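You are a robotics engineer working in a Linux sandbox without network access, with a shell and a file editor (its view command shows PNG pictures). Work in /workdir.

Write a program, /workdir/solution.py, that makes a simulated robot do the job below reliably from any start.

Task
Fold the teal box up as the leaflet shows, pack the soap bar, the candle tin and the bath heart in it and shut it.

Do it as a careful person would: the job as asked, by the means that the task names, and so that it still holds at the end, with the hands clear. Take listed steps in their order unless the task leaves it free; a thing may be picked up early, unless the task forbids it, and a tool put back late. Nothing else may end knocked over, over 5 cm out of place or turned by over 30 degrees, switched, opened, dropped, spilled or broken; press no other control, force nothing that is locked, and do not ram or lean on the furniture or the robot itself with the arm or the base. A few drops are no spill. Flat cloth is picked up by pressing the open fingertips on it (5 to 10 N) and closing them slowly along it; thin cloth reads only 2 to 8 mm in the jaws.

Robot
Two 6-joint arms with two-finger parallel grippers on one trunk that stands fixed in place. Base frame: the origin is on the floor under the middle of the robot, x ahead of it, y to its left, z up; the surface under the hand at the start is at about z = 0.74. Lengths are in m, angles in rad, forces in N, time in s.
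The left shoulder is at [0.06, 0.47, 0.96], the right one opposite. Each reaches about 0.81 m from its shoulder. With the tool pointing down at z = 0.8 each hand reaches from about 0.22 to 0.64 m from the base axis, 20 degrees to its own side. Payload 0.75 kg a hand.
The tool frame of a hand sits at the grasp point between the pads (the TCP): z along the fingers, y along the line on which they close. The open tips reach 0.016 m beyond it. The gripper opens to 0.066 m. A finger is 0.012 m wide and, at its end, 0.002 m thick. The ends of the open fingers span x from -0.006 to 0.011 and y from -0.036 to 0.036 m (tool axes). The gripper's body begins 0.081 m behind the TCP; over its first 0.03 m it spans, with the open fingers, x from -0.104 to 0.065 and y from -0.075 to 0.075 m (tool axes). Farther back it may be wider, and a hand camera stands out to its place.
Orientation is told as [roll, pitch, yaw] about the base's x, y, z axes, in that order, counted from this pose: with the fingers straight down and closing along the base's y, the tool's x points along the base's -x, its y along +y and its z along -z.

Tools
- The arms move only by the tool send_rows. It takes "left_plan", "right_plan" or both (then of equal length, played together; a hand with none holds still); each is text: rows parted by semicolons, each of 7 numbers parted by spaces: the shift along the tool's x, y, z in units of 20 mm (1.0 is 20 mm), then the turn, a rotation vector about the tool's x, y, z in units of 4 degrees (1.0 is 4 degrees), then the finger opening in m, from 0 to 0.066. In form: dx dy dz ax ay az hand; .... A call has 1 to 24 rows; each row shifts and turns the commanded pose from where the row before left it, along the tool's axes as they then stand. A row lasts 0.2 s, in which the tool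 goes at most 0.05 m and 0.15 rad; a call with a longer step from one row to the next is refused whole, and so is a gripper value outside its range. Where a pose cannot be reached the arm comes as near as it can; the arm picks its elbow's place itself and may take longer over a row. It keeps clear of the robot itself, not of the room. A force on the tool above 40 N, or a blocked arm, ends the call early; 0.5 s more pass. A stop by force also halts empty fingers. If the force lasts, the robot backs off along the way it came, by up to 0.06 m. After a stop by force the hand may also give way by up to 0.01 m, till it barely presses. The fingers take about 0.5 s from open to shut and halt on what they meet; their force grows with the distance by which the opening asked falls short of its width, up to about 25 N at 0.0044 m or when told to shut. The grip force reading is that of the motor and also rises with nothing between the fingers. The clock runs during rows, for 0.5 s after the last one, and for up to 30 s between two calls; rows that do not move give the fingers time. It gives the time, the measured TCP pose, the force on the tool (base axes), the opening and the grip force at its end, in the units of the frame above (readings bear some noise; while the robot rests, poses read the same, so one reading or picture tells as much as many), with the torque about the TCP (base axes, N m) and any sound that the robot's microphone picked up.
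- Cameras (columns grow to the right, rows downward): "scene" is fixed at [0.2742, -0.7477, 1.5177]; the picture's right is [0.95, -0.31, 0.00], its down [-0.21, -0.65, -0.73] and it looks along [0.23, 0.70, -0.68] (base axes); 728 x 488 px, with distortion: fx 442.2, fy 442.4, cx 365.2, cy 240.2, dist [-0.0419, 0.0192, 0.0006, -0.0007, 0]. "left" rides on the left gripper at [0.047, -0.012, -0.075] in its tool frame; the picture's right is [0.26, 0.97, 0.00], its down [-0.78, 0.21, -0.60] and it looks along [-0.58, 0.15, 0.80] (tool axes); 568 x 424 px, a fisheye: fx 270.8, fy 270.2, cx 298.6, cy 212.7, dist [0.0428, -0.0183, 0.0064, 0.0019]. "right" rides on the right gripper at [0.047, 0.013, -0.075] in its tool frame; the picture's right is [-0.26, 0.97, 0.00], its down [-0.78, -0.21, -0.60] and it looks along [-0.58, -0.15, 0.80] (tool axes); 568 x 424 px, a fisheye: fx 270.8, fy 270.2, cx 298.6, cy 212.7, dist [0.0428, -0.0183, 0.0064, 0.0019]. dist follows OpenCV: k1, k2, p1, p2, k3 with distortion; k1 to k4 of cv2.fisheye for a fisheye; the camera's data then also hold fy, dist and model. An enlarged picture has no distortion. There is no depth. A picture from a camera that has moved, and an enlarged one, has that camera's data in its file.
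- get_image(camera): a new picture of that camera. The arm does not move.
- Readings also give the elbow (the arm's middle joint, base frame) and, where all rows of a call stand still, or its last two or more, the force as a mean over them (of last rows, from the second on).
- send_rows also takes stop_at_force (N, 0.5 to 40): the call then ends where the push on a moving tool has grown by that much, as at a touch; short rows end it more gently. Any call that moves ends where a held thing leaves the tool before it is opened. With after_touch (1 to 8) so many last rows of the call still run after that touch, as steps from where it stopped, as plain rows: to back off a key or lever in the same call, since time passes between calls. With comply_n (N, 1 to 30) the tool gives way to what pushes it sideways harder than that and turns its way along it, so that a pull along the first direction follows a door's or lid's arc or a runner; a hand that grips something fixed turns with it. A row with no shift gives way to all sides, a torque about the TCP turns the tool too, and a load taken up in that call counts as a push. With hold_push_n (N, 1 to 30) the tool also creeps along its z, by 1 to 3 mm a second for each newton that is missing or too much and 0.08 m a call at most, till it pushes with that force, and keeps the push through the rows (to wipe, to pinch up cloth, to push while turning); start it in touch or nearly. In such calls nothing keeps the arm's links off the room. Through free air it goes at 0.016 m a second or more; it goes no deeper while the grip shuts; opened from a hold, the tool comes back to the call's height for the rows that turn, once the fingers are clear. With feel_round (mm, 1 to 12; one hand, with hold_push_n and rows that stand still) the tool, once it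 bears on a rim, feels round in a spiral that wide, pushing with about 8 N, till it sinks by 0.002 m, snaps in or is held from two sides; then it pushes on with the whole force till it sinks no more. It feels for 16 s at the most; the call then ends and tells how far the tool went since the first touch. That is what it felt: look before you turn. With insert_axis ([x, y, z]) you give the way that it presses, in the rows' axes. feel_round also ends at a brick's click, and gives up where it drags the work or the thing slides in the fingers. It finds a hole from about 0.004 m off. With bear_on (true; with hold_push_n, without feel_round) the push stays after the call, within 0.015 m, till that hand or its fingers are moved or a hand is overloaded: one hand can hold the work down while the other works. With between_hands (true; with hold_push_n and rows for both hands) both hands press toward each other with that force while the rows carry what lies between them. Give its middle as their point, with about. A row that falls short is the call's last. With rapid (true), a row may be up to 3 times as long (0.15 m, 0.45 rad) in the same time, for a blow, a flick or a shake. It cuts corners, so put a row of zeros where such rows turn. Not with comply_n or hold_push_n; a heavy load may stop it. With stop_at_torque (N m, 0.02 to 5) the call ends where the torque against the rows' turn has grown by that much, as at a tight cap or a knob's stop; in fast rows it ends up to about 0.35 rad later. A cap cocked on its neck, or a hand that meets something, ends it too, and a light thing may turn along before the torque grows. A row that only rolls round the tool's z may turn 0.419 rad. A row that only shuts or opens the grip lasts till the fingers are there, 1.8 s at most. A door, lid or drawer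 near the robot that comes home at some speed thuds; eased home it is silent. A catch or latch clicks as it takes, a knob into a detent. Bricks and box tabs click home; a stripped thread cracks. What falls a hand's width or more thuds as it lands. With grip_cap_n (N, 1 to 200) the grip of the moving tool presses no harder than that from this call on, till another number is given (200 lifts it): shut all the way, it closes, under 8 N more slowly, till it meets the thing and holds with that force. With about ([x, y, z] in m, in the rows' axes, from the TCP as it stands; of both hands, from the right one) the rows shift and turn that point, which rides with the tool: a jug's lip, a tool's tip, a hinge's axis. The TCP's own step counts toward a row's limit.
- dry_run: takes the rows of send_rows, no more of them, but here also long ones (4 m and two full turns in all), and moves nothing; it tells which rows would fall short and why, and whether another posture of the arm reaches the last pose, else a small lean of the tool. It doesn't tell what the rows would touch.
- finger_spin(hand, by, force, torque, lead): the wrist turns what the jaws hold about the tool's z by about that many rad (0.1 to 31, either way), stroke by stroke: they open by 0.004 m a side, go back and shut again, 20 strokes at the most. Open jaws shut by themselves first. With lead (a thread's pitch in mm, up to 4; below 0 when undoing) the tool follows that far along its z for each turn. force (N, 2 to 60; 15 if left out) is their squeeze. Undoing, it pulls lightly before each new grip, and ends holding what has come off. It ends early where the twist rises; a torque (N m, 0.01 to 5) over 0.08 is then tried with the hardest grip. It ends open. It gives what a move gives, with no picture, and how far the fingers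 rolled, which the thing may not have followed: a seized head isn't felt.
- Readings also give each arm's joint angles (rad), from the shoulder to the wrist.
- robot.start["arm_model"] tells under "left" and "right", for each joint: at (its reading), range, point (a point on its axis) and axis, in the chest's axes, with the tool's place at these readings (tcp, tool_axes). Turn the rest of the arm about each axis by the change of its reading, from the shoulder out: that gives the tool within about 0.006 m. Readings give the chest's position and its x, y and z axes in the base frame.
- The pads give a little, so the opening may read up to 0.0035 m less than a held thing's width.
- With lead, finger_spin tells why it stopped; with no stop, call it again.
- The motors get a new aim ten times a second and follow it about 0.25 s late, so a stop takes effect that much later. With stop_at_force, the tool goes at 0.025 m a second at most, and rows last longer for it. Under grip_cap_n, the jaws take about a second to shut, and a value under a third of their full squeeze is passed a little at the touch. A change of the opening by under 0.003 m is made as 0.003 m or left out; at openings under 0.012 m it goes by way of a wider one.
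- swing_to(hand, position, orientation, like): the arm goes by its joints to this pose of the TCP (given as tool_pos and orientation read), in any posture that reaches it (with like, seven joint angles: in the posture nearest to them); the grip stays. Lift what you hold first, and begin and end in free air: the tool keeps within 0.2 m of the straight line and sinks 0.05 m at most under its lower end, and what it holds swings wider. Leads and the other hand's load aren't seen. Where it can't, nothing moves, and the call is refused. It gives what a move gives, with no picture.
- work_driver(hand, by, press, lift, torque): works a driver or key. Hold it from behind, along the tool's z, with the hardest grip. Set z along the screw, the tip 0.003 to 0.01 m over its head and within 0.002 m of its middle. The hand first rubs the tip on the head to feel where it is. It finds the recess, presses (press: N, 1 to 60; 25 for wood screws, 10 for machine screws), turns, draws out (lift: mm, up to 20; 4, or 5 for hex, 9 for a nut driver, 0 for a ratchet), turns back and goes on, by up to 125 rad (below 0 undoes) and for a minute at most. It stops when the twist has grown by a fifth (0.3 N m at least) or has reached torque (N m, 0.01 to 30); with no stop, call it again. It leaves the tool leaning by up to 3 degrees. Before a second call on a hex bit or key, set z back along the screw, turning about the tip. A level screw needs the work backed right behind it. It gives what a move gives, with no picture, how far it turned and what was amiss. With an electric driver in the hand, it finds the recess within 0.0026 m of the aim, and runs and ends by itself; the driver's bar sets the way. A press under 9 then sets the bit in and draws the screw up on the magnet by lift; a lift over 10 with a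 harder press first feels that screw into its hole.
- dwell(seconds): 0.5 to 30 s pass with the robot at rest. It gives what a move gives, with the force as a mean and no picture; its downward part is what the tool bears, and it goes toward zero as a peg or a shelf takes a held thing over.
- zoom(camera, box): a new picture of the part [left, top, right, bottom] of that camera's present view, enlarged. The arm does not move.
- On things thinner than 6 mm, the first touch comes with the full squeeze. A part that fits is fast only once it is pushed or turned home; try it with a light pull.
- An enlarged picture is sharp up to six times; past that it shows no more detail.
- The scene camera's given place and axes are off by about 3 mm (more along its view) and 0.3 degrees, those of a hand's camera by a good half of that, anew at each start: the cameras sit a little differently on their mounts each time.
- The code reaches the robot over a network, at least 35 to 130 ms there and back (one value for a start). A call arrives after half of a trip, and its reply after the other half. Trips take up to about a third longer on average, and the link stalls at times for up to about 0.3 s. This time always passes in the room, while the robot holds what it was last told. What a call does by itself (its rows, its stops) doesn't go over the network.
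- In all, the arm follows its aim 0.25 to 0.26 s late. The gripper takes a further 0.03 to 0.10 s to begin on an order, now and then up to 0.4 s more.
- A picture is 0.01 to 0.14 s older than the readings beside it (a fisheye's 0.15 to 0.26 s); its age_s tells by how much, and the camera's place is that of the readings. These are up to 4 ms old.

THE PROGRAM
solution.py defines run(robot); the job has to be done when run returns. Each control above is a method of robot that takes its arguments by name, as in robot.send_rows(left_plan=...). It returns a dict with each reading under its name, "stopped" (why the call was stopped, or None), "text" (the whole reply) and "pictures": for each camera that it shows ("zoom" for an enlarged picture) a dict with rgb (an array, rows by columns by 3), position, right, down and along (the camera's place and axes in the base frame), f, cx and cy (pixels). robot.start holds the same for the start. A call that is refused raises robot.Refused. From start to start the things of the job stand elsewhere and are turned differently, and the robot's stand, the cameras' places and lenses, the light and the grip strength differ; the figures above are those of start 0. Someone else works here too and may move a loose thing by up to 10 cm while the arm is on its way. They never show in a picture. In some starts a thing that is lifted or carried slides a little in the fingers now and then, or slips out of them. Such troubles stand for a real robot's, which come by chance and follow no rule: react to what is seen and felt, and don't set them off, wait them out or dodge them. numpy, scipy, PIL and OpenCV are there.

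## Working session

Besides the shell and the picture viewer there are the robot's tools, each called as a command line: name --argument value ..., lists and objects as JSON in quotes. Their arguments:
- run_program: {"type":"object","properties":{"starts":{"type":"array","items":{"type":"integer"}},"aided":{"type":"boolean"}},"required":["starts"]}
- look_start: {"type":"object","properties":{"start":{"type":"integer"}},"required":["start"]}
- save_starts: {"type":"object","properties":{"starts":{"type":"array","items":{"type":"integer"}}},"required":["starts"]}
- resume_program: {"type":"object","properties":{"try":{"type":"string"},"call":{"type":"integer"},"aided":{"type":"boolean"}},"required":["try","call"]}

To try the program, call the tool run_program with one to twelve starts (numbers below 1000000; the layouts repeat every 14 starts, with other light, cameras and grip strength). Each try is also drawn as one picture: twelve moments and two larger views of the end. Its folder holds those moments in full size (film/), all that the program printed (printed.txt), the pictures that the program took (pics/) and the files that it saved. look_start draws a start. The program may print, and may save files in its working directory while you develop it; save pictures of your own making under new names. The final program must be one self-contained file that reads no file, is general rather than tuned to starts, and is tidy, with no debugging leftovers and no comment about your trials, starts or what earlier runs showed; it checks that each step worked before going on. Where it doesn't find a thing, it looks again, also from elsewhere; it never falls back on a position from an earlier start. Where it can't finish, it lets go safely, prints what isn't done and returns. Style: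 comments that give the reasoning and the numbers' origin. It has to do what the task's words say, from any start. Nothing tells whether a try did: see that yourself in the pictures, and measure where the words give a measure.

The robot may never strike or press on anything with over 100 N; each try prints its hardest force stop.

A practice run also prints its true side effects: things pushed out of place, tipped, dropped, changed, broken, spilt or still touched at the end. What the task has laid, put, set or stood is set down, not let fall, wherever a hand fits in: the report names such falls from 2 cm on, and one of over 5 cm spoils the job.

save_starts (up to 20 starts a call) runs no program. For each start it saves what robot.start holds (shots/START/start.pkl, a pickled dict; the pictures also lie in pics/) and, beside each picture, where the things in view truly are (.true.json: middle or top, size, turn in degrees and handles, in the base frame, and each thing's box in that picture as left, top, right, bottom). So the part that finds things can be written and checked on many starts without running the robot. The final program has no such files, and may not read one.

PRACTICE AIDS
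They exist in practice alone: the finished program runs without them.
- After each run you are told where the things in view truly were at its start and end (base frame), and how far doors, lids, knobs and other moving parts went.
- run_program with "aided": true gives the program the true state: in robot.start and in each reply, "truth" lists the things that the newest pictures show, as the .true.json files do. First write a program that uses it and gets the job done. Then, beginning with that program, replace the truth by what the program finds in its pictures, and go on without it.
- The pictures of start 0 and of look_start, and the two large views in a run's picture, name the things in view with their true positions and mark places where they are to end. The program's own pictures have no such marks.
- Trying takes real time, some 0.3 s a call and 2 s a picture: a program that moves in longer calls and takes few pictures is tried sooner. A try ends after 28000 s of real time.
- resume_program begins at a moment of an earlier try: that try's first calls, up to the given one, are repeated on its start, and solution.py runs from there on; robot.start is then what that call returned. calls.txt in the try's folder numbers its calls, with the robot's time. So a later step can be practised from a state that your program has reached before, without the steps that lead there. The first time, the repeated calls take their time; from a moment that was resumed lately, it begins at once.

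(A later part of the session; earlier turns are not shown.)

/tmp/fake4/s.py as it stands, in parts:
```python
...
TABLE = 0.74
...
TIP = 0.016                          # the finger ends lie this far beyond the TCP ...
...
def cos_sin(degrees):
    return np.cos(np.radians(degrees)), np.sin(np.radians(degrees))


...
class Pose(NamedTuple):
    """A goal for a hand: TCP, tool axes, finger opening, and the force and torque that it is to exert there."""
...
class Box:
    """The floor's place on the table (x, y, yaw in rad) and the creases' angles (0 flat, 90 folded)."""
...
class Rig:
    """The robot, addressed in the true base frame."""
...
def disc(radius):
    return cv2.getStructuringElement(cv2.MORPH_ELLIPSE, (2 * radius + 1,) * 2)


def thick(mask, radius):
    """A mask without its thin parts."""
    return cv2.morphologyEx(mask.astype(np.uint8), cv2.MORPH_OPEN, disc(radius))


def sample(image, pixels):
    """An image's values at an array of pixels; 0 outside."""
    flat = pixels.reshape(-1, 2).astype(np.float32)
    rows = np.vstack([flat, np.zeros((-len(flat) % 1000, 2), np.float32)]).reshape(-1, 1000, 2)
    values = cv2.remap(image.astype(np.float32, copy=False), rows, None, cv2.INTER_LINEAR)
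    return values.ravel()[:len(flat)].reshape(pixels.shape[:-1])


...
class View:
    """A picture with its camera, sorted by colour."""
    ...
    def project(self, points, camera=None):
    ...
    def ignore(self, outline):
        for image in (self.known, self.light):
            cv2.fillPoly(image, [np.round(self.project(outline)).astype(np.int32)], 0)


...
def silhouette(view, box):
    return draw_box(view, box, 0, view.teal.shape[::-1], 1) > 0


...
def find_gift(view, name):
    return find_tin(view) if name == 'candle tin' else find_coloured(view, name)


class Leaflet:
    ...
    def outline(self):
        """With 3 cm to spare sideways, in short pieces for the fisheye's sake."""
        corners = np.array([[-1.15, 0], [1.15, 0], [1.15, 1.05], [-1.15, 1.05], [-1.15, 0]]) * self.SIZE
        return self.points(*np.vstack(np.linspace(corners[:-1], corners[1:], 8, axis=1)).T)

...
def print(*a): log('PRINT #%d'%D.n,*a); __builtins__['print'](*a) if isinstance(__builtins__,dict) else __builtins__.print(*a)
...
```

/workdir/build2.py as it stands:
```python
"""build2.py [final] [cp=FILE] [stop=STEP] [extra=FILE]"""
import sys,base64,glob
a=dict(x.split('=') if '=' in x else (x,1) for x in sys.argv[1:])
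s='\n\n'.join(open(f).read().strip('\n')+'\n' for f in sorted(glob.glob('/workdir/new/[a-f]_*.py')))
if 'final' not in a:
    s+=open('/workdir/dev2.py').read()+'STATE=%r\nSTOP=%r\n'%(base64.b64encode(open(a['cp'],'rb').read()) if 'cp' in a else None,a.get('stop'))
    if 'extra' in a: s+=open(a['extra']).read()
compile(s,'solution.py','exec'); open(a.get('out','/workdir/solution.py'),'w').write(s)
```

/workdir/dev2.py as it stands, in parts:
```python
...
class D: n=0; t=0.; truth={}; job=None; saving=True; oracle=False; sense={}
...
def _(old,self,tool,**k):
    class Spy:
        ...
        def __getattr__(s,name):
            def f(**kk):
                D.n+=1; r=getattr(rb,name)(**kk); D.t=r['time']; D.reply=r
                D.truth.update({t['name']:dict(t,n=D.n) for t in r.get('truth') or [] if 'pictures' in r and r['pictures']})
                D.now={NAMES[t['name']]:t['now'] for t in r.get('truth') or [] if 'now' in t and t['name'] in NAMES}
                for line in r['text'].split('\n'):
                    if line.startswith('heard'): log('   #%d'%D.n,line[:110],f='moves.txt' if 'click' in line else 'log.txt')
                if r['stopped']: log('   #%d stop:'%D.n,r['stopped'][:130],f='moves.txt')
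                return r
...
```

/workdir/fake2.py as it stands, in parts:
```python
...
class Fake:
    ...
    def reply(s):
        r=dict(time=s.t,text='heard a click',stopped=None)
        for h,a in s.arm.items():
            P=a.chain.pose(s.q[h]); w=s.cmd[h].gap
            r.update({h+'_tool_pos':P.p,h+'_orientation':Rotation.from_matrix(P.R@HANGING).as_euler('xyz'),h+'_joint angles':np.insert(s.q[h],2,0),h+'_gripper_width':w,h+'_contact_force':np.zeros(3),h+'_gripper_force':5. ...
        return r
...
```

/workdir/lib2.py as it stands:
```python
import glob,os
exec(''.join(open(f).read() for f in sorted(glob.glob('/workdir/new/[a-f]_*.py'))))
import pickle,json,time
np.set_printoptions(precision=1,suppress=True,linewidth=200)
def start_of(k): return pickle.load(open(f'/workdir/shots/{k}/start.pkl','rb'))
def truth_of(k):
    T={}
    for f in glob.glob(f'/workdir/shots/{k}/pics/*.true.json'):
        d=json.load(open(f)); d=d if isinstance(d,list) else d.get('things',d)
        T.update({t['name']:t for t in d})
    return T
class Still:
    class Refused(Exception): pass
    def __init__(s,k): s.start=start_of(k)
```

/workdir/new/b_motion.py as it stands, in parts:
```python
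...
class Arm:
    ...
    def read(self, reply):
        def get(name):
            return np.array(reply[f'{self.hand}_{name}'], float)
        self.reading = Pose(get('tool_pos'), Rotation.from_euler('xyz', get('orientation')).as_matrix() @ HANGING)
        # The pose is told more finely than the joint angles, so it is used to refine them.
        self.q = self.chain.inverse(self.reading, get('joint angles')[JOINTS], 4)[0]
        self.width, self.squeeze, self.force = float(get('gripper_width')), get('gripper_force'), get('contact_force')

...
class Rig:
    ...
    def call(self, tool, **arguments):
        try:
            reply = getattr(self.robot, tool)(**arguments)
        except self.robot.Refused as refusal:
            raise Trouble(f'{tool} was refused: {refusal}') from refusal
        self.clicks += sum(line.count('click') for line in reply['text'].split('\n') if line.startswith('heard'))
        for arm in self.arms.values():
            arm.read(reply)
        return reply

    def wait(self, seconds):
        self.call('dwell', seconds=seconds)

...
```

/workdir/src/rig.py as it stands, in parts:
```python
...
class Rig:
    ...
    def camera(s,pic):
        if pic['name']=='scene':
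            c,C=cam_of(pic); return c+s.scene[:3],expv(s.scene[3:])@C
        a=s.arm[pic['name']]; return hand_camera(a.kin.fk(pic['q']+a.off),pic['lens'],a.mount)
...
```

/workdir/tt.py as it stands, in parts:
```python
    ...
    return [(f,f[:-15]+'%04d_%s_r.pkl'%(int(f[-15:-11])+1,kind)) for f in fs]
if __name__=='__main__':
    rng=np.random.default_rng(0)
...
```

```bash
cd /workdir && ./L
```

```text
#0  
Traceback (most recent call last):
  File "solution.py", line 2100, in run
    else: _run(robot)
          ~~~~^^^^^^^
  File "solution.py", line 1951, in run
    job.work()
    ~~~~~~~~^^
  File "solution.py", line 1931, in work
    self.attempt(self.calibrate, views)
    ~~~~~~~~~~~~^^^^^^^^^^^^^^^^^^^^^^^
  File "solution.py", line 1980, in <lambda>
    old=getattr(cls,name); setattr(cls,name,lambda *a,**k: f(old,*a,**k)); return f
                                                           ~^^^^^^^^^^^^
  File "solution.py", line 2077, in _
    c=time.process_time(); old(self,action,*a)
                           ~~~^^^^^^^^^^^^^^^^
  File "solution.py", line 1920, in attempt
    action(*arguments)
    ~~~~~~^^^^^^^^^^^^
  File "solution.py", line 1980, in <lambda>
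    old=getattr(cls,name); setattr(cls,name,lambda *a,**k: f(old,*a,**k)); return f
                                                           ~^^^^^^^^^^^^
  File "solution.py", line 2082, in _
    old(self,views)
    ~~~^^^^^^^^^^^^
  File "solution.py", line 1677, in calibrate
    views += [self.rig.picture(name) for name in ('scene', *HANDS)]
              ~~~~~~~~~~~~~~~~^^^^^^
  File "solution.py", line 1980, in <lambda>
    old=getattr(cls,name); setattr(cls,name,lambda *a,**k: f(old,*a,**k)); return f
                                                           ~^^^^^^^^^^^^
  File "solution.py", line 2011, in _
    v=old(self,name); v.n=D.n
  File "solution.py", line 443, in picture
    picture = self.call('get_image', camera=name)['pictures'][name]
              ~~~~~~~~~^^^^^^^^^^^^^^^^^^^^^^^^^^
  File "solution.py", line 1980, in <lambda>
    old=getattr(cls,name); setattr(cls,name,lambda *a,**k: f(old,*a,**k)); return f
                                                           ~^^^^^^^^^^^^
  File "solution.py", line 1997, in _
    try: return old(self,tool,**k)
                ~~~^^^^^^^^^^^^^^^
  File "solution.py", line 380, in call
    reply = getattr(self.robot, tool)(**arguments)
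  File "solution.py", line 1988, in f
    D.n+=1; r=getattr(rb,name)(**kk); D.t=r['time']; D.reply=r
                                          ~^^^^^^^^
KeyError: 'time'

end #2 6 s {}
```

```bash
cd /workdir && python3 - <<'EOF'
import re
p='new/b_motion.py'; s=open(p).read()
s=s.replace("""        self.clicks += sum(line.count('click') for line in reply['text'].split('\\n') if line.startswith('heard'))
        for arm in self.arms.values():
            arm.read(reply)
        return reply
""","""        self.clicks += sum(line.count('click') for line in reply['text'].split('\\n') if line.startswith('heard'))
        if tool != 'get_image':
            for arm in self.arms.values():
                arm.read(reply)
        return reply
""")
open(p,'w').write(s)
p='dev2.py'; s=open(p).read()
s=s.replace("D.t=r['time']","D.t=r.get('time',D.t)").replace("if r['stopped']:","if r.get('stopped'):")
open(p,'w').write(s)
EOF
python3 build2.py; cat t4.py | head -40; grep -n "def call" -A22 src/rig.py
```

```text
from lib2 import *
import sys
ims=[]
for k in range(14):
    rig=Rig(Still(k)); st=rig.robot.start; T=truth_of(k); b=T['teal box']; tb=np.r_[b['centre'][:2],np.radians(b['yaw'])]
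    V=[View(n,st['pictures'][n],rig.arms.get(n)).posed(rig) for n in ('scene','left','right')]; S=[]; t0=time.time(); msg=[]
    for v in V:
        c=[search_box([v],Box([0.38,0,y]),0.24,88) for y in (0,np.pi)]; s=[sight_blank(v,x) for x in c]
        msg.append([x and x.support for x in s]); s=[x for x in s if x]
        if s: S.append(max(s,key=lambda x:x.support))
    box,res=adjust(rig,S); e=box.pose-tb; e[2]=wrap(e[2]); t1=time.time()
    for v in V: v.posed(rig)
    L=find_leaflet(V,box); t2=time.time()
    print(k,msg,e*[1000,1000,57.3],res,'%.1fs %.1fs'%(t1-t0,t2-t1),'leaflet',L and (L.foot[:2]*1000,round(compass(L.axes[:,0])-90,1)))
    print('    ',*['%s:%s'%(n.split()[1],[None if f is None else ((f.point[:2]-T[n]['centre'][:2])*1000).round().tolist() for f in [find_gift(v,n) for v in V]]) for n in GIFTS],'%.1fs'%(time.time()-t2))
    m=table_map(V); im=np.dstack([sample(V[0].rgb[...,c],V[0].project(GRID)) for c in (2,1,0)]); im=np.clip(im*200,0,255).astype(np.uint8); im[(m>0)&(m<0.005)]=(0,0,255)
    if L: im[np.abs(L.distance(GRID)-0.002)<0.002]=(255,0,0)
    ims.append(cv2.resize(im[::-1,::-1],None,fx=0.7,fy=0.7))
ims+=[ims[0]*0]*2
cv2.imwrite('pics/s.png',np.vstack([np.hstack(ims[i:i+4]) for i in range(0,16,4)]))
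26:    def call(s,name,**k):
27-        r=getattr(s.robot,name)(**k); s.n+=1
28-        odd=[l for l in r['text'].split('\n') if l and not l.startswith(('time:','left_','right_','chest','left joints allow','right joints allow','taken','stops so far'))]
29-        if odd and name not in ('zoom','dry_run'): log('  [%d]'%s.n,' | '.join(odd)[:400])
30-        s.clicks=getattr(s,'clicks',0)+sum(l.count('click') for l in odd if l.startswith('heard'))
31-        if 'time' in r:
32-            s.time=r['time']
33-            for a in s.arm.values(): a.read(r)
34-        return r
35-    def picture(s,cam,box=None):
36-        r=s.call('get_image',camera=cam) if box is None else s.call('zoom',camera=cam,box=[int(v) for v in box])
37-        pic=dict(r['pictures'][cam if box is None else 'zoom']); pic['name']=cam; s.truth=r.get('truth')
38-        if cam!='scene': a=s.arm[cam]; pic['q']=a.q.copy(); pic['lens']=a.lens(pic); pic['width']=a.width
39-        pic['cam']=s.camera(pic)
40-        return pic
41-    def camera(s,pic):
42-        if pic['name']=='scene':
43-            c,C=cam_of(pic); return c+s.scene[:3],expv(s.scene[3:])@C
44-        a=s.arm[pic['name']]; return hand_camera(a.kin.fk(pic['q']+a.off),pic['lens'],a.mount)
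45-    def move(s,speed=0.1,turn=0.55,learn=True,rest=0,fresh=(),cap=None,**paths):
46-        """paths: per hand a list of (position, rotation, opening) in the true base frame, played together."""
47-        for h,a in s.arm.items():
48-            if h not in paths and a.load.any(): paths[h]=[a.target()+(a.grip,a.load)]
```

run_program --starts '[4]' --aided true

```text
start 4: the program ran to its end; ended at 493 s after 254 calls; force stops 3, the hardest at 48 N; side effects: none; picture: runs/051_start4/film.png
truly, at the start (base frame, m): teal box middle [0.368, -0.004, 0.741], turned 178.0 degrees; soap bar middle [0.3, 0.245, 0.752], turned 112.0 degrees; teal box inside top [0.368, -0.006, 0.743], turned 178.0 degrees; candle tin middle [0.528, -0.404, 0.753], turned 135.0 degrees; bath heart middle [0.546, 0.358, 0.751], turned 119.0 degrees; teal box back wall middle [0.364, -0.121, 0.741], turned to -0.0 degrees (shut 90.0, open 0.0); teal box right back ear middle [0.252, -0.117, 0.741], turned to 0.0 degrees (shut 90.0, open 0.0); teal box right side middle [0.256, 0.0, 0.741], turned to 0.0 degrees (shut 90.0, open 0.0); teal box left back ear middle [0.476, -0.124, 0.741], turned to 0.0 degrees (shut 90.0, open 0.0); teal box lid middle [0.361, -0.233, 0.741], turned to 0.0 degrees (shut 90.0, open 0.0); teal box left side middle [0.48, -0.008, 0.741], turned to 0.0 degrees (shut 90.0, open 0.0); teal box right lid wing middle [0.259, -0.233, 0.741], turned to 0.0 degrees (shut 90.0, open 0.0); teal box inner wall middle [0.374, 0.171, 0.741], turned to 0.0 degrees (shut 90.0, open 0.0); teal box wall top middle [0.373, 0.142, 0.741], turned to -0.0 degrees (shut 90.0, open 0.0); teal box right front ear middle [0.26, 0.117, 0.741],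 turned to -0.0 degrees (shut 90.0, open 0.0); teal box front wall middle [0.372, 0.113, 0.741], turned to -0.0 degrees (shut 90.0, open 0.0)
truly, at the end (base frame, m): teal box middle [0.39, 0.022, 0.742], turned -179.0 degrees; soap bar middle [0.305, 0.318, 0.752], turned 111.0 degrees; teal box inside top [0.39, 0.02, 0.743], turned -179.0 degrees; candle tin middle [0.54, -0.402, 0.753], turned 135.0 degrees; bath heart middle [0.546, 0.358, 0.751], turned 119.0 degrees; teal box right front ear middle [0.289, 0.136, 0.766], turned to -21.4 degrees (shut 90.0, open 0.0); teal box lid flap middle [0.393, -0.315, 0.742], turned to 0.0 degrees (shut 90.0, open 0.0); teal box inner wall middle [0.388, 0.197, 0.742], turned to 0.0 degrees (shut 90.0, open 0.0); teal box wall top middle [0.388, 0.168, 0.742], turned to -0.0 degrees (shut 90.0, open 0.0); teal box lid middle [0.392, -0.207, 0.741], turned to -0.0 degrees (shut 90.0, open 0.0); teal box front wall middle [0.388, 0.139, 0.742], turned to 0.1 degrees (shut 90.0, open 0.0); teal box right lid wing middle [0.29, -0.212, 0.742], turned to 0.1 degrees (shut 90.0, open 0.0); teal box left front ear middle [0.495, 0.133, 0.767], turned to -41.6 degrees (shut 90.0, open 0.0); teal box left lid wing middle [0.494, -0.21, 0.742], turned to 0.1 degrees (shut 90.0, open 0.0); teal box right side middle [0.301, 0.021, 0.767], turned to 85.1 degrees (shut 90.0, open 0.0); teal box right back ear middle [0.33, -0.065, 0.769], turned to 93.0 degrees (shut 90.0, open 0.0)
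truly, parts that move: teal box back wall turns from 90 (shut) to 0 (open) degrees: -0 at the start, -0 to -0 on the way, -0 at the end; teal box right back ear turns from 90 (shut) to 0 (open) degrees: 0 at the start, -47.8 to 172 on the way, 93 at the end; teal box right side turns from 90 (shut) to 0 (open) degrees: 0 at the start, 0 to 151.8 on the way, 85.1 at the end; teal box left back ear turns from 90 (shut) to 0 (open) degrees: 0 at the start, -76.8 to 172 on the way, 90.9 at the end; teal box lid turns from 90 (shut) to 0 (open) degrees: 0 at the start, 0 to 0 on the way, -0 at the end; teal box left side turns from 90 (shut) to 0 (open) degrees: 0 at the start, 0 to 160.5 on the way, 88.6 at the end; teal box right lid wing turns from 90 (shut) to 0 (open) degrees: 0 at the start, 0 to 0.1 on the way, 0.1 at the end; teal box inner wall turns from 90 (shut) to 0 (open) degrees: 0 at the start, 0 to 0 on the way, 0 at the end
Backing off: a finger came down on the candle tin.
Backing off: stopped in row 3 (right hand): the force on the tool passed its limit at 48 N (the readings are from after the stop); the commanded pose is now the measured one.
Backing off: stopped in row 2 (right hand): the force on the tool passed its limit at 40 N (the readings are from after the stop); the commanded pose is now the measured one.
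Backing off: a finger came down on the candle tin.
Backing off: stopped in row 2 (right hand): the force on the tool passed its limit at 42 N (the readings are from after the stop); the commanded pose is now the measured one.
Backing off: the box is not where it was.
Backing off: the box is not where it was.
Backing off: the box is not where it was.
Backing off: the box is not where it was.
Backing off: the box is not where it was.
Backing off: the box is not where it was.
Backing off: the box is not where it was.
Giving up: could not fold the front earL.
Not done: fold the front earL, fold the front earR, roll the front wall, fold the wingR, fold the wingL, fold the flap, raise the back wall, pack the soap bar, pack the candle tin, pack the bath heart, shut the lid
```

```bash
cd /workdir; ./L 200 | head -90
```

```text
#0  
   leaflet (array([598.1, -39.7]), np.float64(7.0))
  look #26 39s (364,-5,178.2) w0.000 e(-4,-1,0.1) candle(526,-406)e3 bath(539,354)e8 soap(299,242)e3
#26 fold the sideL clear_away soap bar
  look #43 58s (365,-5,178.2) w0.000 e(-3,-1,0.0) candle(526,-405)e3 bath(539,353)e9 soap(303,316)e3
#43 fold the sideL clear_away candle tin
PRINT #49 Backing off: a finger came down on the candle tin.
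PRINT #50 Backing off: stopped in row 3 (right hand): the force on the tool passed its limit at 48 N (the readings are from after the stop); the commanded pose is now the measured one.
  look #56 81s (365,-5,178.0) w0.000 e(-3,-1,-0.1)
#56 fold the sideL slide [350.  15. 180.]
  look #66 97s (355,14,179.7) w0.000 e(-4,-1,0.2)
#66 fold the sideL 
  look #78 116s (352,12,178.3) w0.000 e(-3,-1,-0.3) sL 19
#78 fold the sideL 
  look #96 156s (349,14,178.1) w0.000 e(-3,-2,0.2) sL 94 feL -44/-42 beL -42/-42
#96 fold the sideR slide [385.  15. 180.]
  look #106 173s (383,18,179.6) w0.000 e(-3,-0,0.2)
#106 fold the sideR 
  look #118 193s (387,19,179.3) w0.000 e(-3,-2,-0.0) sR 12
#118 fold the sideR 
  look #134 231s (390,23,180.5) w0.000 e(-3,-2,-0.1) sR 89/88 feR -22/-21 beR -21/-21
#134 fold the back earL clear_away candle tin
PRINT #140 Backing off: stopped in row 2 (right hand): the force on the tool passed its limit at 40 N (the readings are from after the stop); the commanded pose is now the measured one.
  look #146 253s (391,23,180.5) w0.000 e(-3,-2,-0.1)
#146 fold the back earL clear_away candle tin
PRINT #152 Backing off: a finger came down on the candle tin.
PRINT #153 Backing off: stopped in row 2 (right hand): the force on the tool passed its limit at 42 N (the readings are from after the stop); the commanded pose is now the measured one.
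  look #159 276s (391,23,180.5) w0.000 e(-3,-2,-0.1)
#159 fold the back earL 
  look #174 308s (381,22,181.6) w0.000 e(-3,-2,-0.0) beL 91
#174 fold the back earR 
  look #189 342s (387,21,180.5) w0.000 e(-3,-1,-0.1) beR 90/93
#189 fold the front earL 
   #192 wrongness 0.056 approach:1156
PRINT #192 Backing off: the box is not where it was.
  look #198 363s (386,21,180.7) w0.000 e(-4,-1,0.2)
#198 fold the front earL 
   #201 wrongness 0.076 approach:1156
PRINT #201 Backing off: the box is not where it was.
  look #207 384s (387,21,180.6) w0.000 e(-3,-1,0.0)
#207 fold the front earL 
   #210 wrongness 0.045 approach:1156
PRINT #210 Backing off: the box is not where it was.
  look #216 405s (386,21,180.8) w0.000 e(-4,-1,0.2)
#216 fold the front earL 
   #219 wrongness 0.060 approach:1156
PRINT #219 Backing off: the box is not where it was.
  look #225 426s (385,21,180.9) w0.000 e(-4,-1,0.3) bath(535,356)e11 soap(303,316)e3 candle(538,-404)e3
#225 fold the front earL 
   #228 wrongness 0.064 approach:1156
PRINT #228 Backing off: the box is not where it was.
  look #234 447s (385,21,180.8) w0.000 e(-4,-1,0.2)
#234 fold the front earL 
   #237 wrongness 0.064 approach:1156
PRINT #237 Backing off: the box is not where it was.
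  look #243 468s (387,21,180.6) w0.000 e(-2,-1,-0.0)
#243 fold the front earL 
   #246 wrongness 0.056 approach:1156
PRINT #246 Backing off: the box is not where it was.
  look #252 490s (387,21,180.5) w0.000 e(-3,-1,-0.1)
PRINT #252 Giving up: could not fold the front earL.
PRINT #254 Not done: fold the front earL, fold the front earR, roll the front wall, fold the wingR, fold the wingL, fold the flap, raise the back wall, pack the soap bar, pack the candle tin, pack the
end #254 493 s {('fold the sideL', 'preparing'): 3, 'fold the front earL': 8}
```

```bash
cd /workdir && grep -n "" runs/051_start4/moves.txt | sed -n '/#43 fold/,/#56 fold/p' | cut -c1-190; grep -n "" runs/051_start4/moves.txt | sed -n '/#134 fold/,/#159 fold/p' | cut -c1-190; grep " off \|wrongness" runs/051_start4/moves.txt | head -20
cat > view2.py <<'EOF'
"""view2.py cols width files... : sheet of saved views with the believed box drawn in (o = overlay of errors)"""
from lib2 import *
import sys,types
_m=types.ModuleType('solmod'); sys.modules['solmod']=_m
for c in (Pose,Box,Chain,Row,Arm,Rig,Find,Leaflet,Job,View,Sighting): setattr(_m,c.__name__,c)
def load(f):
    d=pickle.load(open(f,'rb')); d['pic']['rgb']=cv2.imdecode(d['pic']['rgb'],1); v=View(d['name'],d['pic']); v.camera=Pose(*d['camera']); v.d=d; v.box=Box(*d['box'])
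    if d['leaflet']: v.ignore(d['leaflet'].outline())
    return v
def overlay(v,box,plain=False):
    im=(255*(v.d['pic']['rgb'][...,::-1]/255.)**0.75).astype(np.uint8).copy()
    if plain: return im
    s=silhouette(v,box); im[s^cv2.erode(s.astype(np.uint8),disc(1)).astype(bool)]=(0,255,255)
    im[(thick(s!=(v.teal>0.5),2)*v.known)>0]=(255,0,255); return im
if __name__=='__main__':
    c=int(sys.argv[1]); w=int(sys.argv[2]); plain='plain' in sys.argv; run=sorted(glob.glob('runs/*%s*'%([a[4:] for a in sys.argv if a.startswith('run=')]+[''])[0]))[-1]
    fs=sum([sorted(glob.glob('%s/v%04d_*.pkl'%(run,int(g)))) for g in sys.argv[3:] if g.isdigit()],[]); h=int(w*424/568)
    W=np.zeros((h*((len(fs)+c-1)//c),w*c,3),np.uint8)
    for i,f in enumerate(fs):
        v=load(f); im=cv2.resize(overlay(v,v.box,plain),(w,h),interpolation=cv2.INTER_AREA)
        cv2.putText(im,f.split('/')[-1][:-4],(3,16),0,0.55,(0,0,255),2); W[i//c*h:i//c*h+h,i%c*w:i%c*w+w]=im
    cv2.imwrite('pics/s.png',W)
EOF
ls runs/051_start4 | grep ^v | tr '\n' ' ' | cut -c1-900; python3 view2.py 2 568 45 136 192 201
```

```text
41:== #43 fold the sideL clear_away candle tin
42:#45 travel:1150 | r uvz [-172  393   91] err [-1  2 -3] F [-3  0  1] w 65.9 sq 0
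43:#47 travel:1150 | r uvz [-182  385   72] err [-1  1 -2] F [-4  0  1] w 65.9 sq 0
44:#48 carry:1587 | r uvz [-182  387   36] err [ 0 -1 -3] F [0 0 1] w 65.9 sq 0
45:#49 carry:1588 | r uvz [-186  386   26] err [ 3 -1 22] F [-9 -4 34] w 65.9 sq 0
46:== PRINT #49 Backing off: a finger came down on the candle tin.
47:   #50 stop: stopped in row 3 (right hand): the force on the tool passed its limit at 48 N (the readings are from after the stop); the commande
48:#50 back_off:1912 | l uvz [  12 -217  242] err [0 0 0] F [0 1 0] w 63.7 sq 0 | r uvz [-188  386   28] err [0 0 0] F [1 0 6] w 65.9 sq 0
49:== PRINT #50 Backing off: stopped in row 3 (right hand): the force on the tool passed its limit at 48 N (the readings are from after the stop); the commanded pose is now the measured one.
50:#51 back_off:1912 | l uvz [  13 -218  242] err [0 0 0] F [-2  0  0] w 63.7 sq 0 | r uvz [-189  386   28] err [1 0 0] F [-6 -1 17] w 65.9 sq 0
51:#52 back_off:1915 | r uvz [-186  388   92] err [ -1  -2 -16] F [ 0  0 -2] w 65.9 sq 0
52:#54 travel:1150 | l uvz [  13 -216  244] err [ 0 -1  0] F [ 2 -3  0] w 63.7 sq 0 | r uvz [ -6 278 234] err [  3  -1 -10] F [2 1 1] w 65.9 sq 0
53:==   look #56 81s (365,-5,178.0) w0.000 e(-3,-1,-0.1)
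54:   cpu 1.9
55:== #56 fold the sideL slide [350.  15. 180.]
133:== #134 fold the back earL clear_away candle tin
134:#136 travel:1150 | r uvz [-137  428   94] err [1 1 0] F [-4 -1  1] w 65.6 sq 0
135:#138 travel:1150 | r uvz [-147  418   72] err [-1  2 -2] F [-4  0  1] w 65.6 sq 0
136:#139 carry:1587 | r uvz [-149  422   39] err [ 0 -2  0] F [1 0 2] w 65.6 sq 0
137:   #140 stop: stopped in row 2 (right hand): the force on the tool passed its limit at 40 N (the readings are from after the stop); the commande
138:#140 carry:1588 | r uvz [-149  421   27] err [0 0 0] F [0 0 4] w 65.9 sq 1
139:== PRINT #140 Backing off: stopped in row 2 (right hand): the force on the tool passed its limit at 40 N (the readings are from after the stop); the commanded pose is now the measured on
140:#141 back_off:1912 | l uvz [  27 -190  246] err [0 0 0] F [ 2 -2  1] w 64.0 sq 0 | r uvz [-149  421   28] err [-1  0  1] F [-2  0  0] w 65.6 sq 0
141:#142 back_off:1915 | r uvz [-149  420  105] err [ 0  0 -2] F [ 0  0 -1] w 65.6 sq 0
142:#144 travel:1150 | l uvz [  30 -190  242] err [-1  1 -2] F [1 0 1] w 64.0 sq 0 | r uvz [ 34 304 245] err [-1  1  1] F [3 2 1] w 65.6 sq 0
143:==   look #146 253s (391,23,180.5) w0.000 e(-3,-2,-0.1)
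144:   cpu 2.0
145:== #146 fold the back earL clear_away candle tin
146:#148 travel:1150 | r uvz [-139  430   97] err [ 3 -2  3] F [-4 -1  0] w 65.6 sq 0
147:#150 travel:1150 | r uvz [-148  419   76] err [0 1 2] F [-4 -1  0] w 65.6 sq 0
148:#151 carry:1587 | r uvz [-149  419   38] err [ 0  0 -1] F [1 0 1] w 65.6 sq 0
149:#152 carry:1588 | r uvz [-151  419   27] err [ 3  0 23] F [-11  -2  32] w 65.9 sq 1
150:== PRINT #152 Backing off: a finger came down on the candle tin.
151:   #153 stop: stopped in row 2 (right hand): the force on the tool passed its limit at 42 N (the readings are from after the stop); the commande
152:#153 back_off:1912 | l uvz [  31 -191  242] err [0 0 0] F [-1  1 -1] w 64.0 sq 0 | r uvz [-155  418   28] err [0 0 0] F [1 1 4] w 65.6 sq 0
153:== PRINT #153 Backing off: stopped in row 2 (right hand): the force on the tool passed its limit at 42 N (the readings are from after the stop); the commanded pose is now the measured on
154:#154 back_off:1912 | l uvz [  31 -191  242] err [0 0 0] F [2 0 0] w 64.0 sq 0 | r uvz [-156  418   28] err [0 0 0] F [-5  0 15] w 65.9 sq 0
155:#155 back_off:1915 | r uvz [-151  418   89] err [ -2   1 -19] F [ 1  0 -1] w 65.6 sq 0
156:#157 travel:1150 | l uvz [  29 -188  243] err [ 1 -1 -1] F [-2  2 -1] w 64.0 sq 0 | r uvz [ 32 303 232] err [  2   2 -12] F [4 2 1] w 65.6 sq 0
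157:==   look #159 276s (391,23,180.5) w0.000 e(-3,-2,-0.1)
158:   cpu 1.9
159:== #159 fold the back earL 
   left off [-1.2 -0.  -0.1  3.5  1.   3.1] mount [-1.2 -0.5  3.7] [-0.1 -0.2 -0. ]
   right off [-0.1 -0.1  0.2  0.1  0.5 -1.3] mount [-0.5 -0.7  0.1] [-0.3 -0.2  0. ]
   #58 wrongness 0.002 approach:1156
   #68 wrongness 0.006 approach:1156
   #81 wrongness 0.014 approach:1156
   #98 wrongness 0.003 approach:1156
   #108 wrongness 0.004 approach:1156
   #121 wrongness 0.000 approach:1156
   #162 wrongness 0.003 approach:1156
   #177 wrongness 0.002 approach:1156
==    #192 wrongness 0.056 approach:1156
==    #201 wrongness 0.076 approach:1156
==    #210 wrongness 0.045 approach:1156
==    #219 wrongness 0.060 approach:1156
==    #228 wrongness 0.064 approach:1156
==    #237 wrongness 0.064 approach:1156
==    #246 wrongness 0.056 approach:1156
v0002_s.pkl v0003_l.pkl v0004_r.pkl v0006_l.pkl v0007_r.pkl v0009_l.pkl v0010_r.pkl v0012_l.pkl v0013_r.pkl v0015_l.pkl v0016_r.pkl v0019_l.pkl v0020_r.pkl v0022_l.pkl v0023_r.pkl v0025_l.pkl v0026_r.pkl v0028_l.pkl v0039_l.pkl v0042_l.pkl v0043_r.pkl v0046_r.pkl v0055_l.pkl v0056_r.pkl v0058_l.pkl v0065_l.pkl v0066_r.pkl v0068_r.pkl v0077_l.pkl v0078_r.pkl v0081_r.pkl v0095_l.pkl v0096_r.pkl v0098_l.pkl v0105_l.pkl v0106_r.pkl v0108_r.pkl v0117_l.pkl v0118_r.pkl v0121_r.pkl v0133_l.pkl v0134_r.pkl v0137_r.pkl v0145_l.pkl v0146_r.pkl v0149_r.pkl v0158_l.pkl v0159_r.pkl v0162_l.pkl v0173_l.pkl v0174_r.pkl v0177_l.pkl v0188_l.pkl v0189_r.pkl v0192_r.pkl v0197_l.pkl v0198_r.pkl v0201_r.pkl v0206_l.pkl v0207_r.pkl v0210_r.pkl v0215_l.pkl v0216_r.pkl v0219_r.pkl v0224_l.pkl v0225_r.pkl v0228_r.pkl v0233_l.pkl v0234_r.pkl v0237_r.pkl v0242_l.pkl v0243_r.pkl v0246_r.pkl v0251_l.pkl v0252_r.pkl 
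```

View /workdir/pics/s.png

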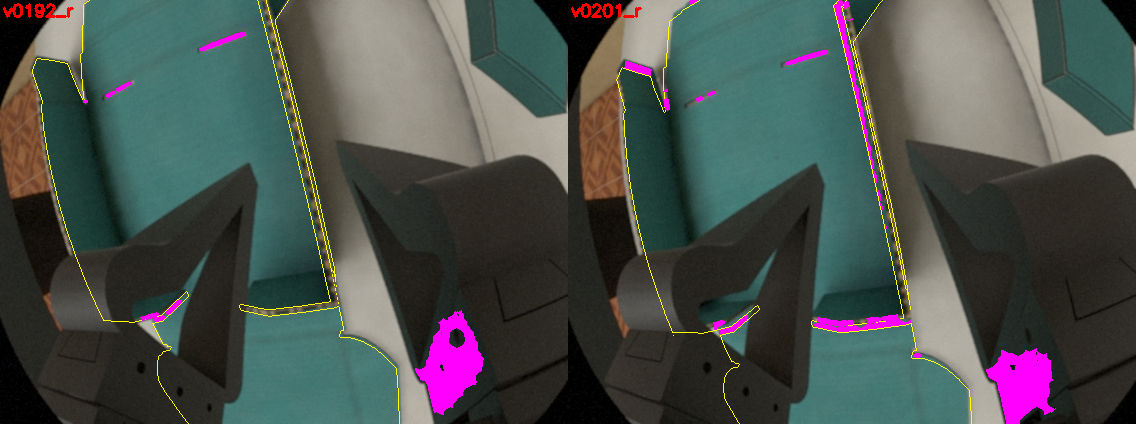

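```bash
cd /workdir && cat > t6.py <<'EOF'
from view2 import *
ims=[]
for n in (46,137,149,28):
    v=load(glob.glob('runs/051_start4/v%04d_*.pkl'%n)[0]); name='candle tin' if n>28 else 'soap bar'; f=find_gift(v,name); T={t['name']:t for t in v.d['truth']}; t=T[name]
    print(n,f.point*1000,np.array(t['centre'])*1000,t['box'],v.project(np.array(t['centre'])))
    im=overlay(v,v.box,True)
    for c,col in ((f.point,(0,255,0)),(np.r_[t['centre'][:2],TABLE],(0,0,255))):
        for h in (0,0.027):
            P=v.project(np.array([c+[*np.multiply(cos_sin(a),0.026),h] for a in range(0,360,10)]))
            for p in P: cv2.circle(im,tuple(np.round(p).astype(int)),1,col,-1)
    lens=v.d['lens']; R=v.camera.R@lens.R.T; p=v.camera.p-R@lens.p
    for s in (1,-1):
        for x in (-0.0025,0.0095): cv2.circle(im,tuple(np.round(v.project(p+R@[x,s*0.033,TIP])).astype(int)),2,(255,0,0),-1)
    print('  tool',p*1000,'z axis',R[:,2]*100,'y',R[:,1]*100)
    ims.append(im)
cv2.imwrite('pics/s.png',np.vstack([np.hstack(ims[:2]),np.hstack(ims[2:])]))
EOF
python3 t6.py
```

```text
Traceback (most recent call last):
  File "/workdir/t6.py", line 5, in <module>
    print(n,f.point*1000,np.array(t['centre'])*1000,t['box'],v.project(np.array(t['centre'])))
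                                                    ~^^^^^^^
KeyError: 'box'
```

View /workdir/pics/s.png

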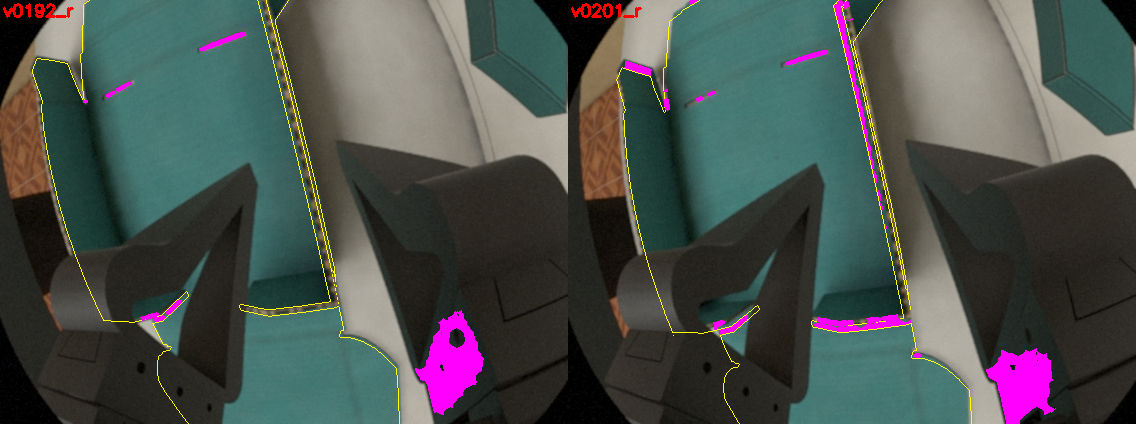

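```bash
cd /workdir && sed -i "s/,t\['box'\],v.project(np.array(t\['centre'\])))/)/" t6.py && python3 t6.py
```

```text
46 [ 535.4 -396.5  740. ] [ 528. -404.  753.]
  tool [ 524.6 -407.7  846.9] z axis [   0.4    0.4 -100. ] y [100.   -0.1   0.4]
137 [ 542.4 -395.4  740. ] [ 534. -403.  753.]
  tool [ 531.1 -408.1  850.2] z axis [   0.9    1.1 -100. ] y [100.    0.1   0.9]
149 [ 542.7 -394.9  740. ] [ 534. -403.  753.]
  tool [ 533.2 -409.7  852.7] z axis [   0.5   -0.  -100. ] y [100.   -0.3   0.5]
28 [295.7 245.  740. ] [300. 245. 752.]
  tool [302.1 235.1 848.2] z axis [   0.5   -0.6 -100. ] y [93.5 35.5  0.2]
```

View /workdir/pics/s.png

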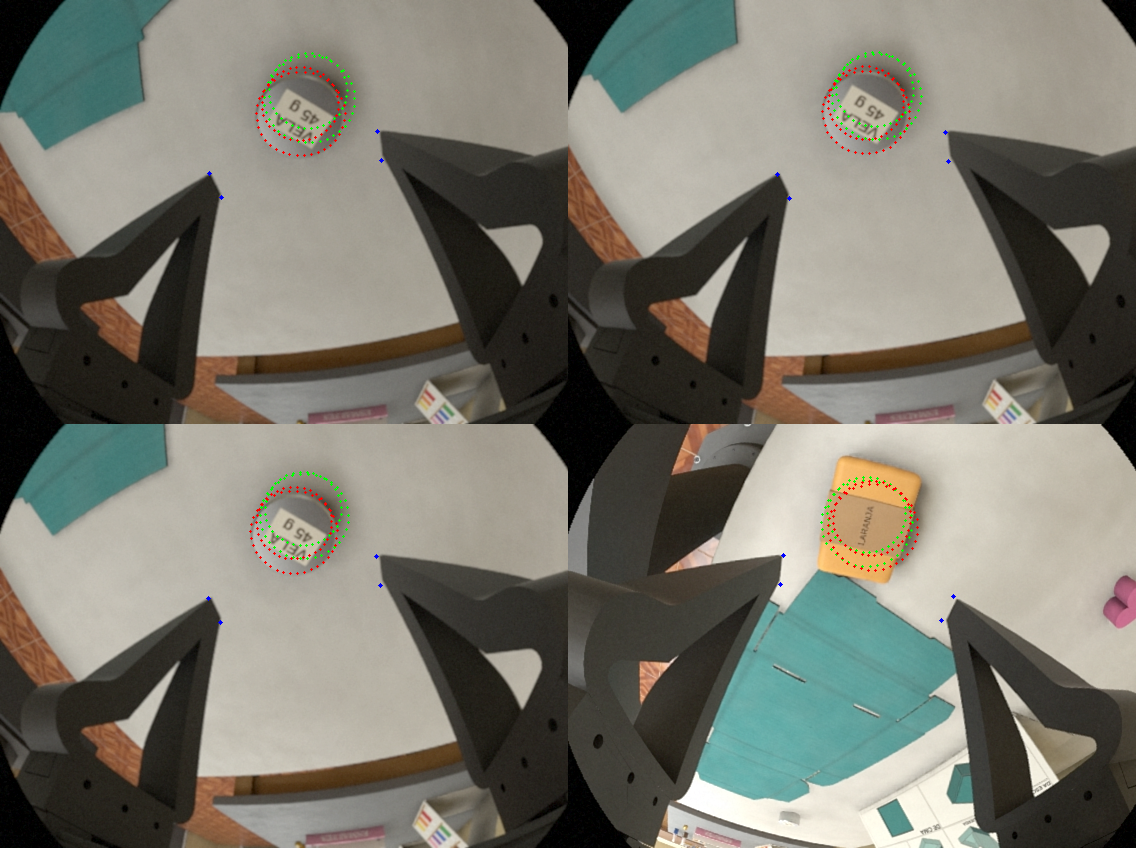

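```bash
cd /workdir && cat > t7.py <<'EOF'
from view2 import *
def crop(v,rgb,c):
    g=np.stack(np.meshgrid(np.arange(-.055,.055,.0005),np.arange(-.055,.055,.0005),[0.027],indexing='ij'),-1)[:,:,0]+np.r_[c[:2],TABLE]
    px=v.project(g); im=np.dstack([sample(rgb[...,k],px) for k in (2,1,0)]); im=np.clip(im/np.percentile(im,90)*220,0,255).astype(np.uint8)
    cv2.putText(im,'%.0f'%(1000*np.linalg.norm(v.camera.p-c)),(2,14),0,0.5,(0,0,255),1); return im
ims=[]
for f in sorted(glob.glob('runs/051_start4/v*_r.pkl')):
    if int(f[-10:-6]) in (4,43,46,137,7,10):
        v=load(f); T={t['name']:t for t in v.d['truth']}
        if 'candle tin' in T: ims.append(crop(v,v.d['pic']['rgb'],np.array(T['candle tin']['centre'])))
for k in range(14):
    rig=Rig(Still(k)); st=rig.robot.start; T=truth_of(k)
    for n in ('scene','right')[k>5:]:
        v=View(n,st['pictures'][n],rig.arms.get(n)); ims.append(crop(v,st['pictures'][n]['rgb'],np.array(T['candle tin']['centre'])))
ims+=[ims[0]*0]*(-len(ims)%6)
cv2.imwrite('pics/s.png',np.vstack([np.hstack(ims[i:i+6]) for i in range(0,len(ims),6)]))
EOF
python3 t7.py
```

```text
(no output)
```

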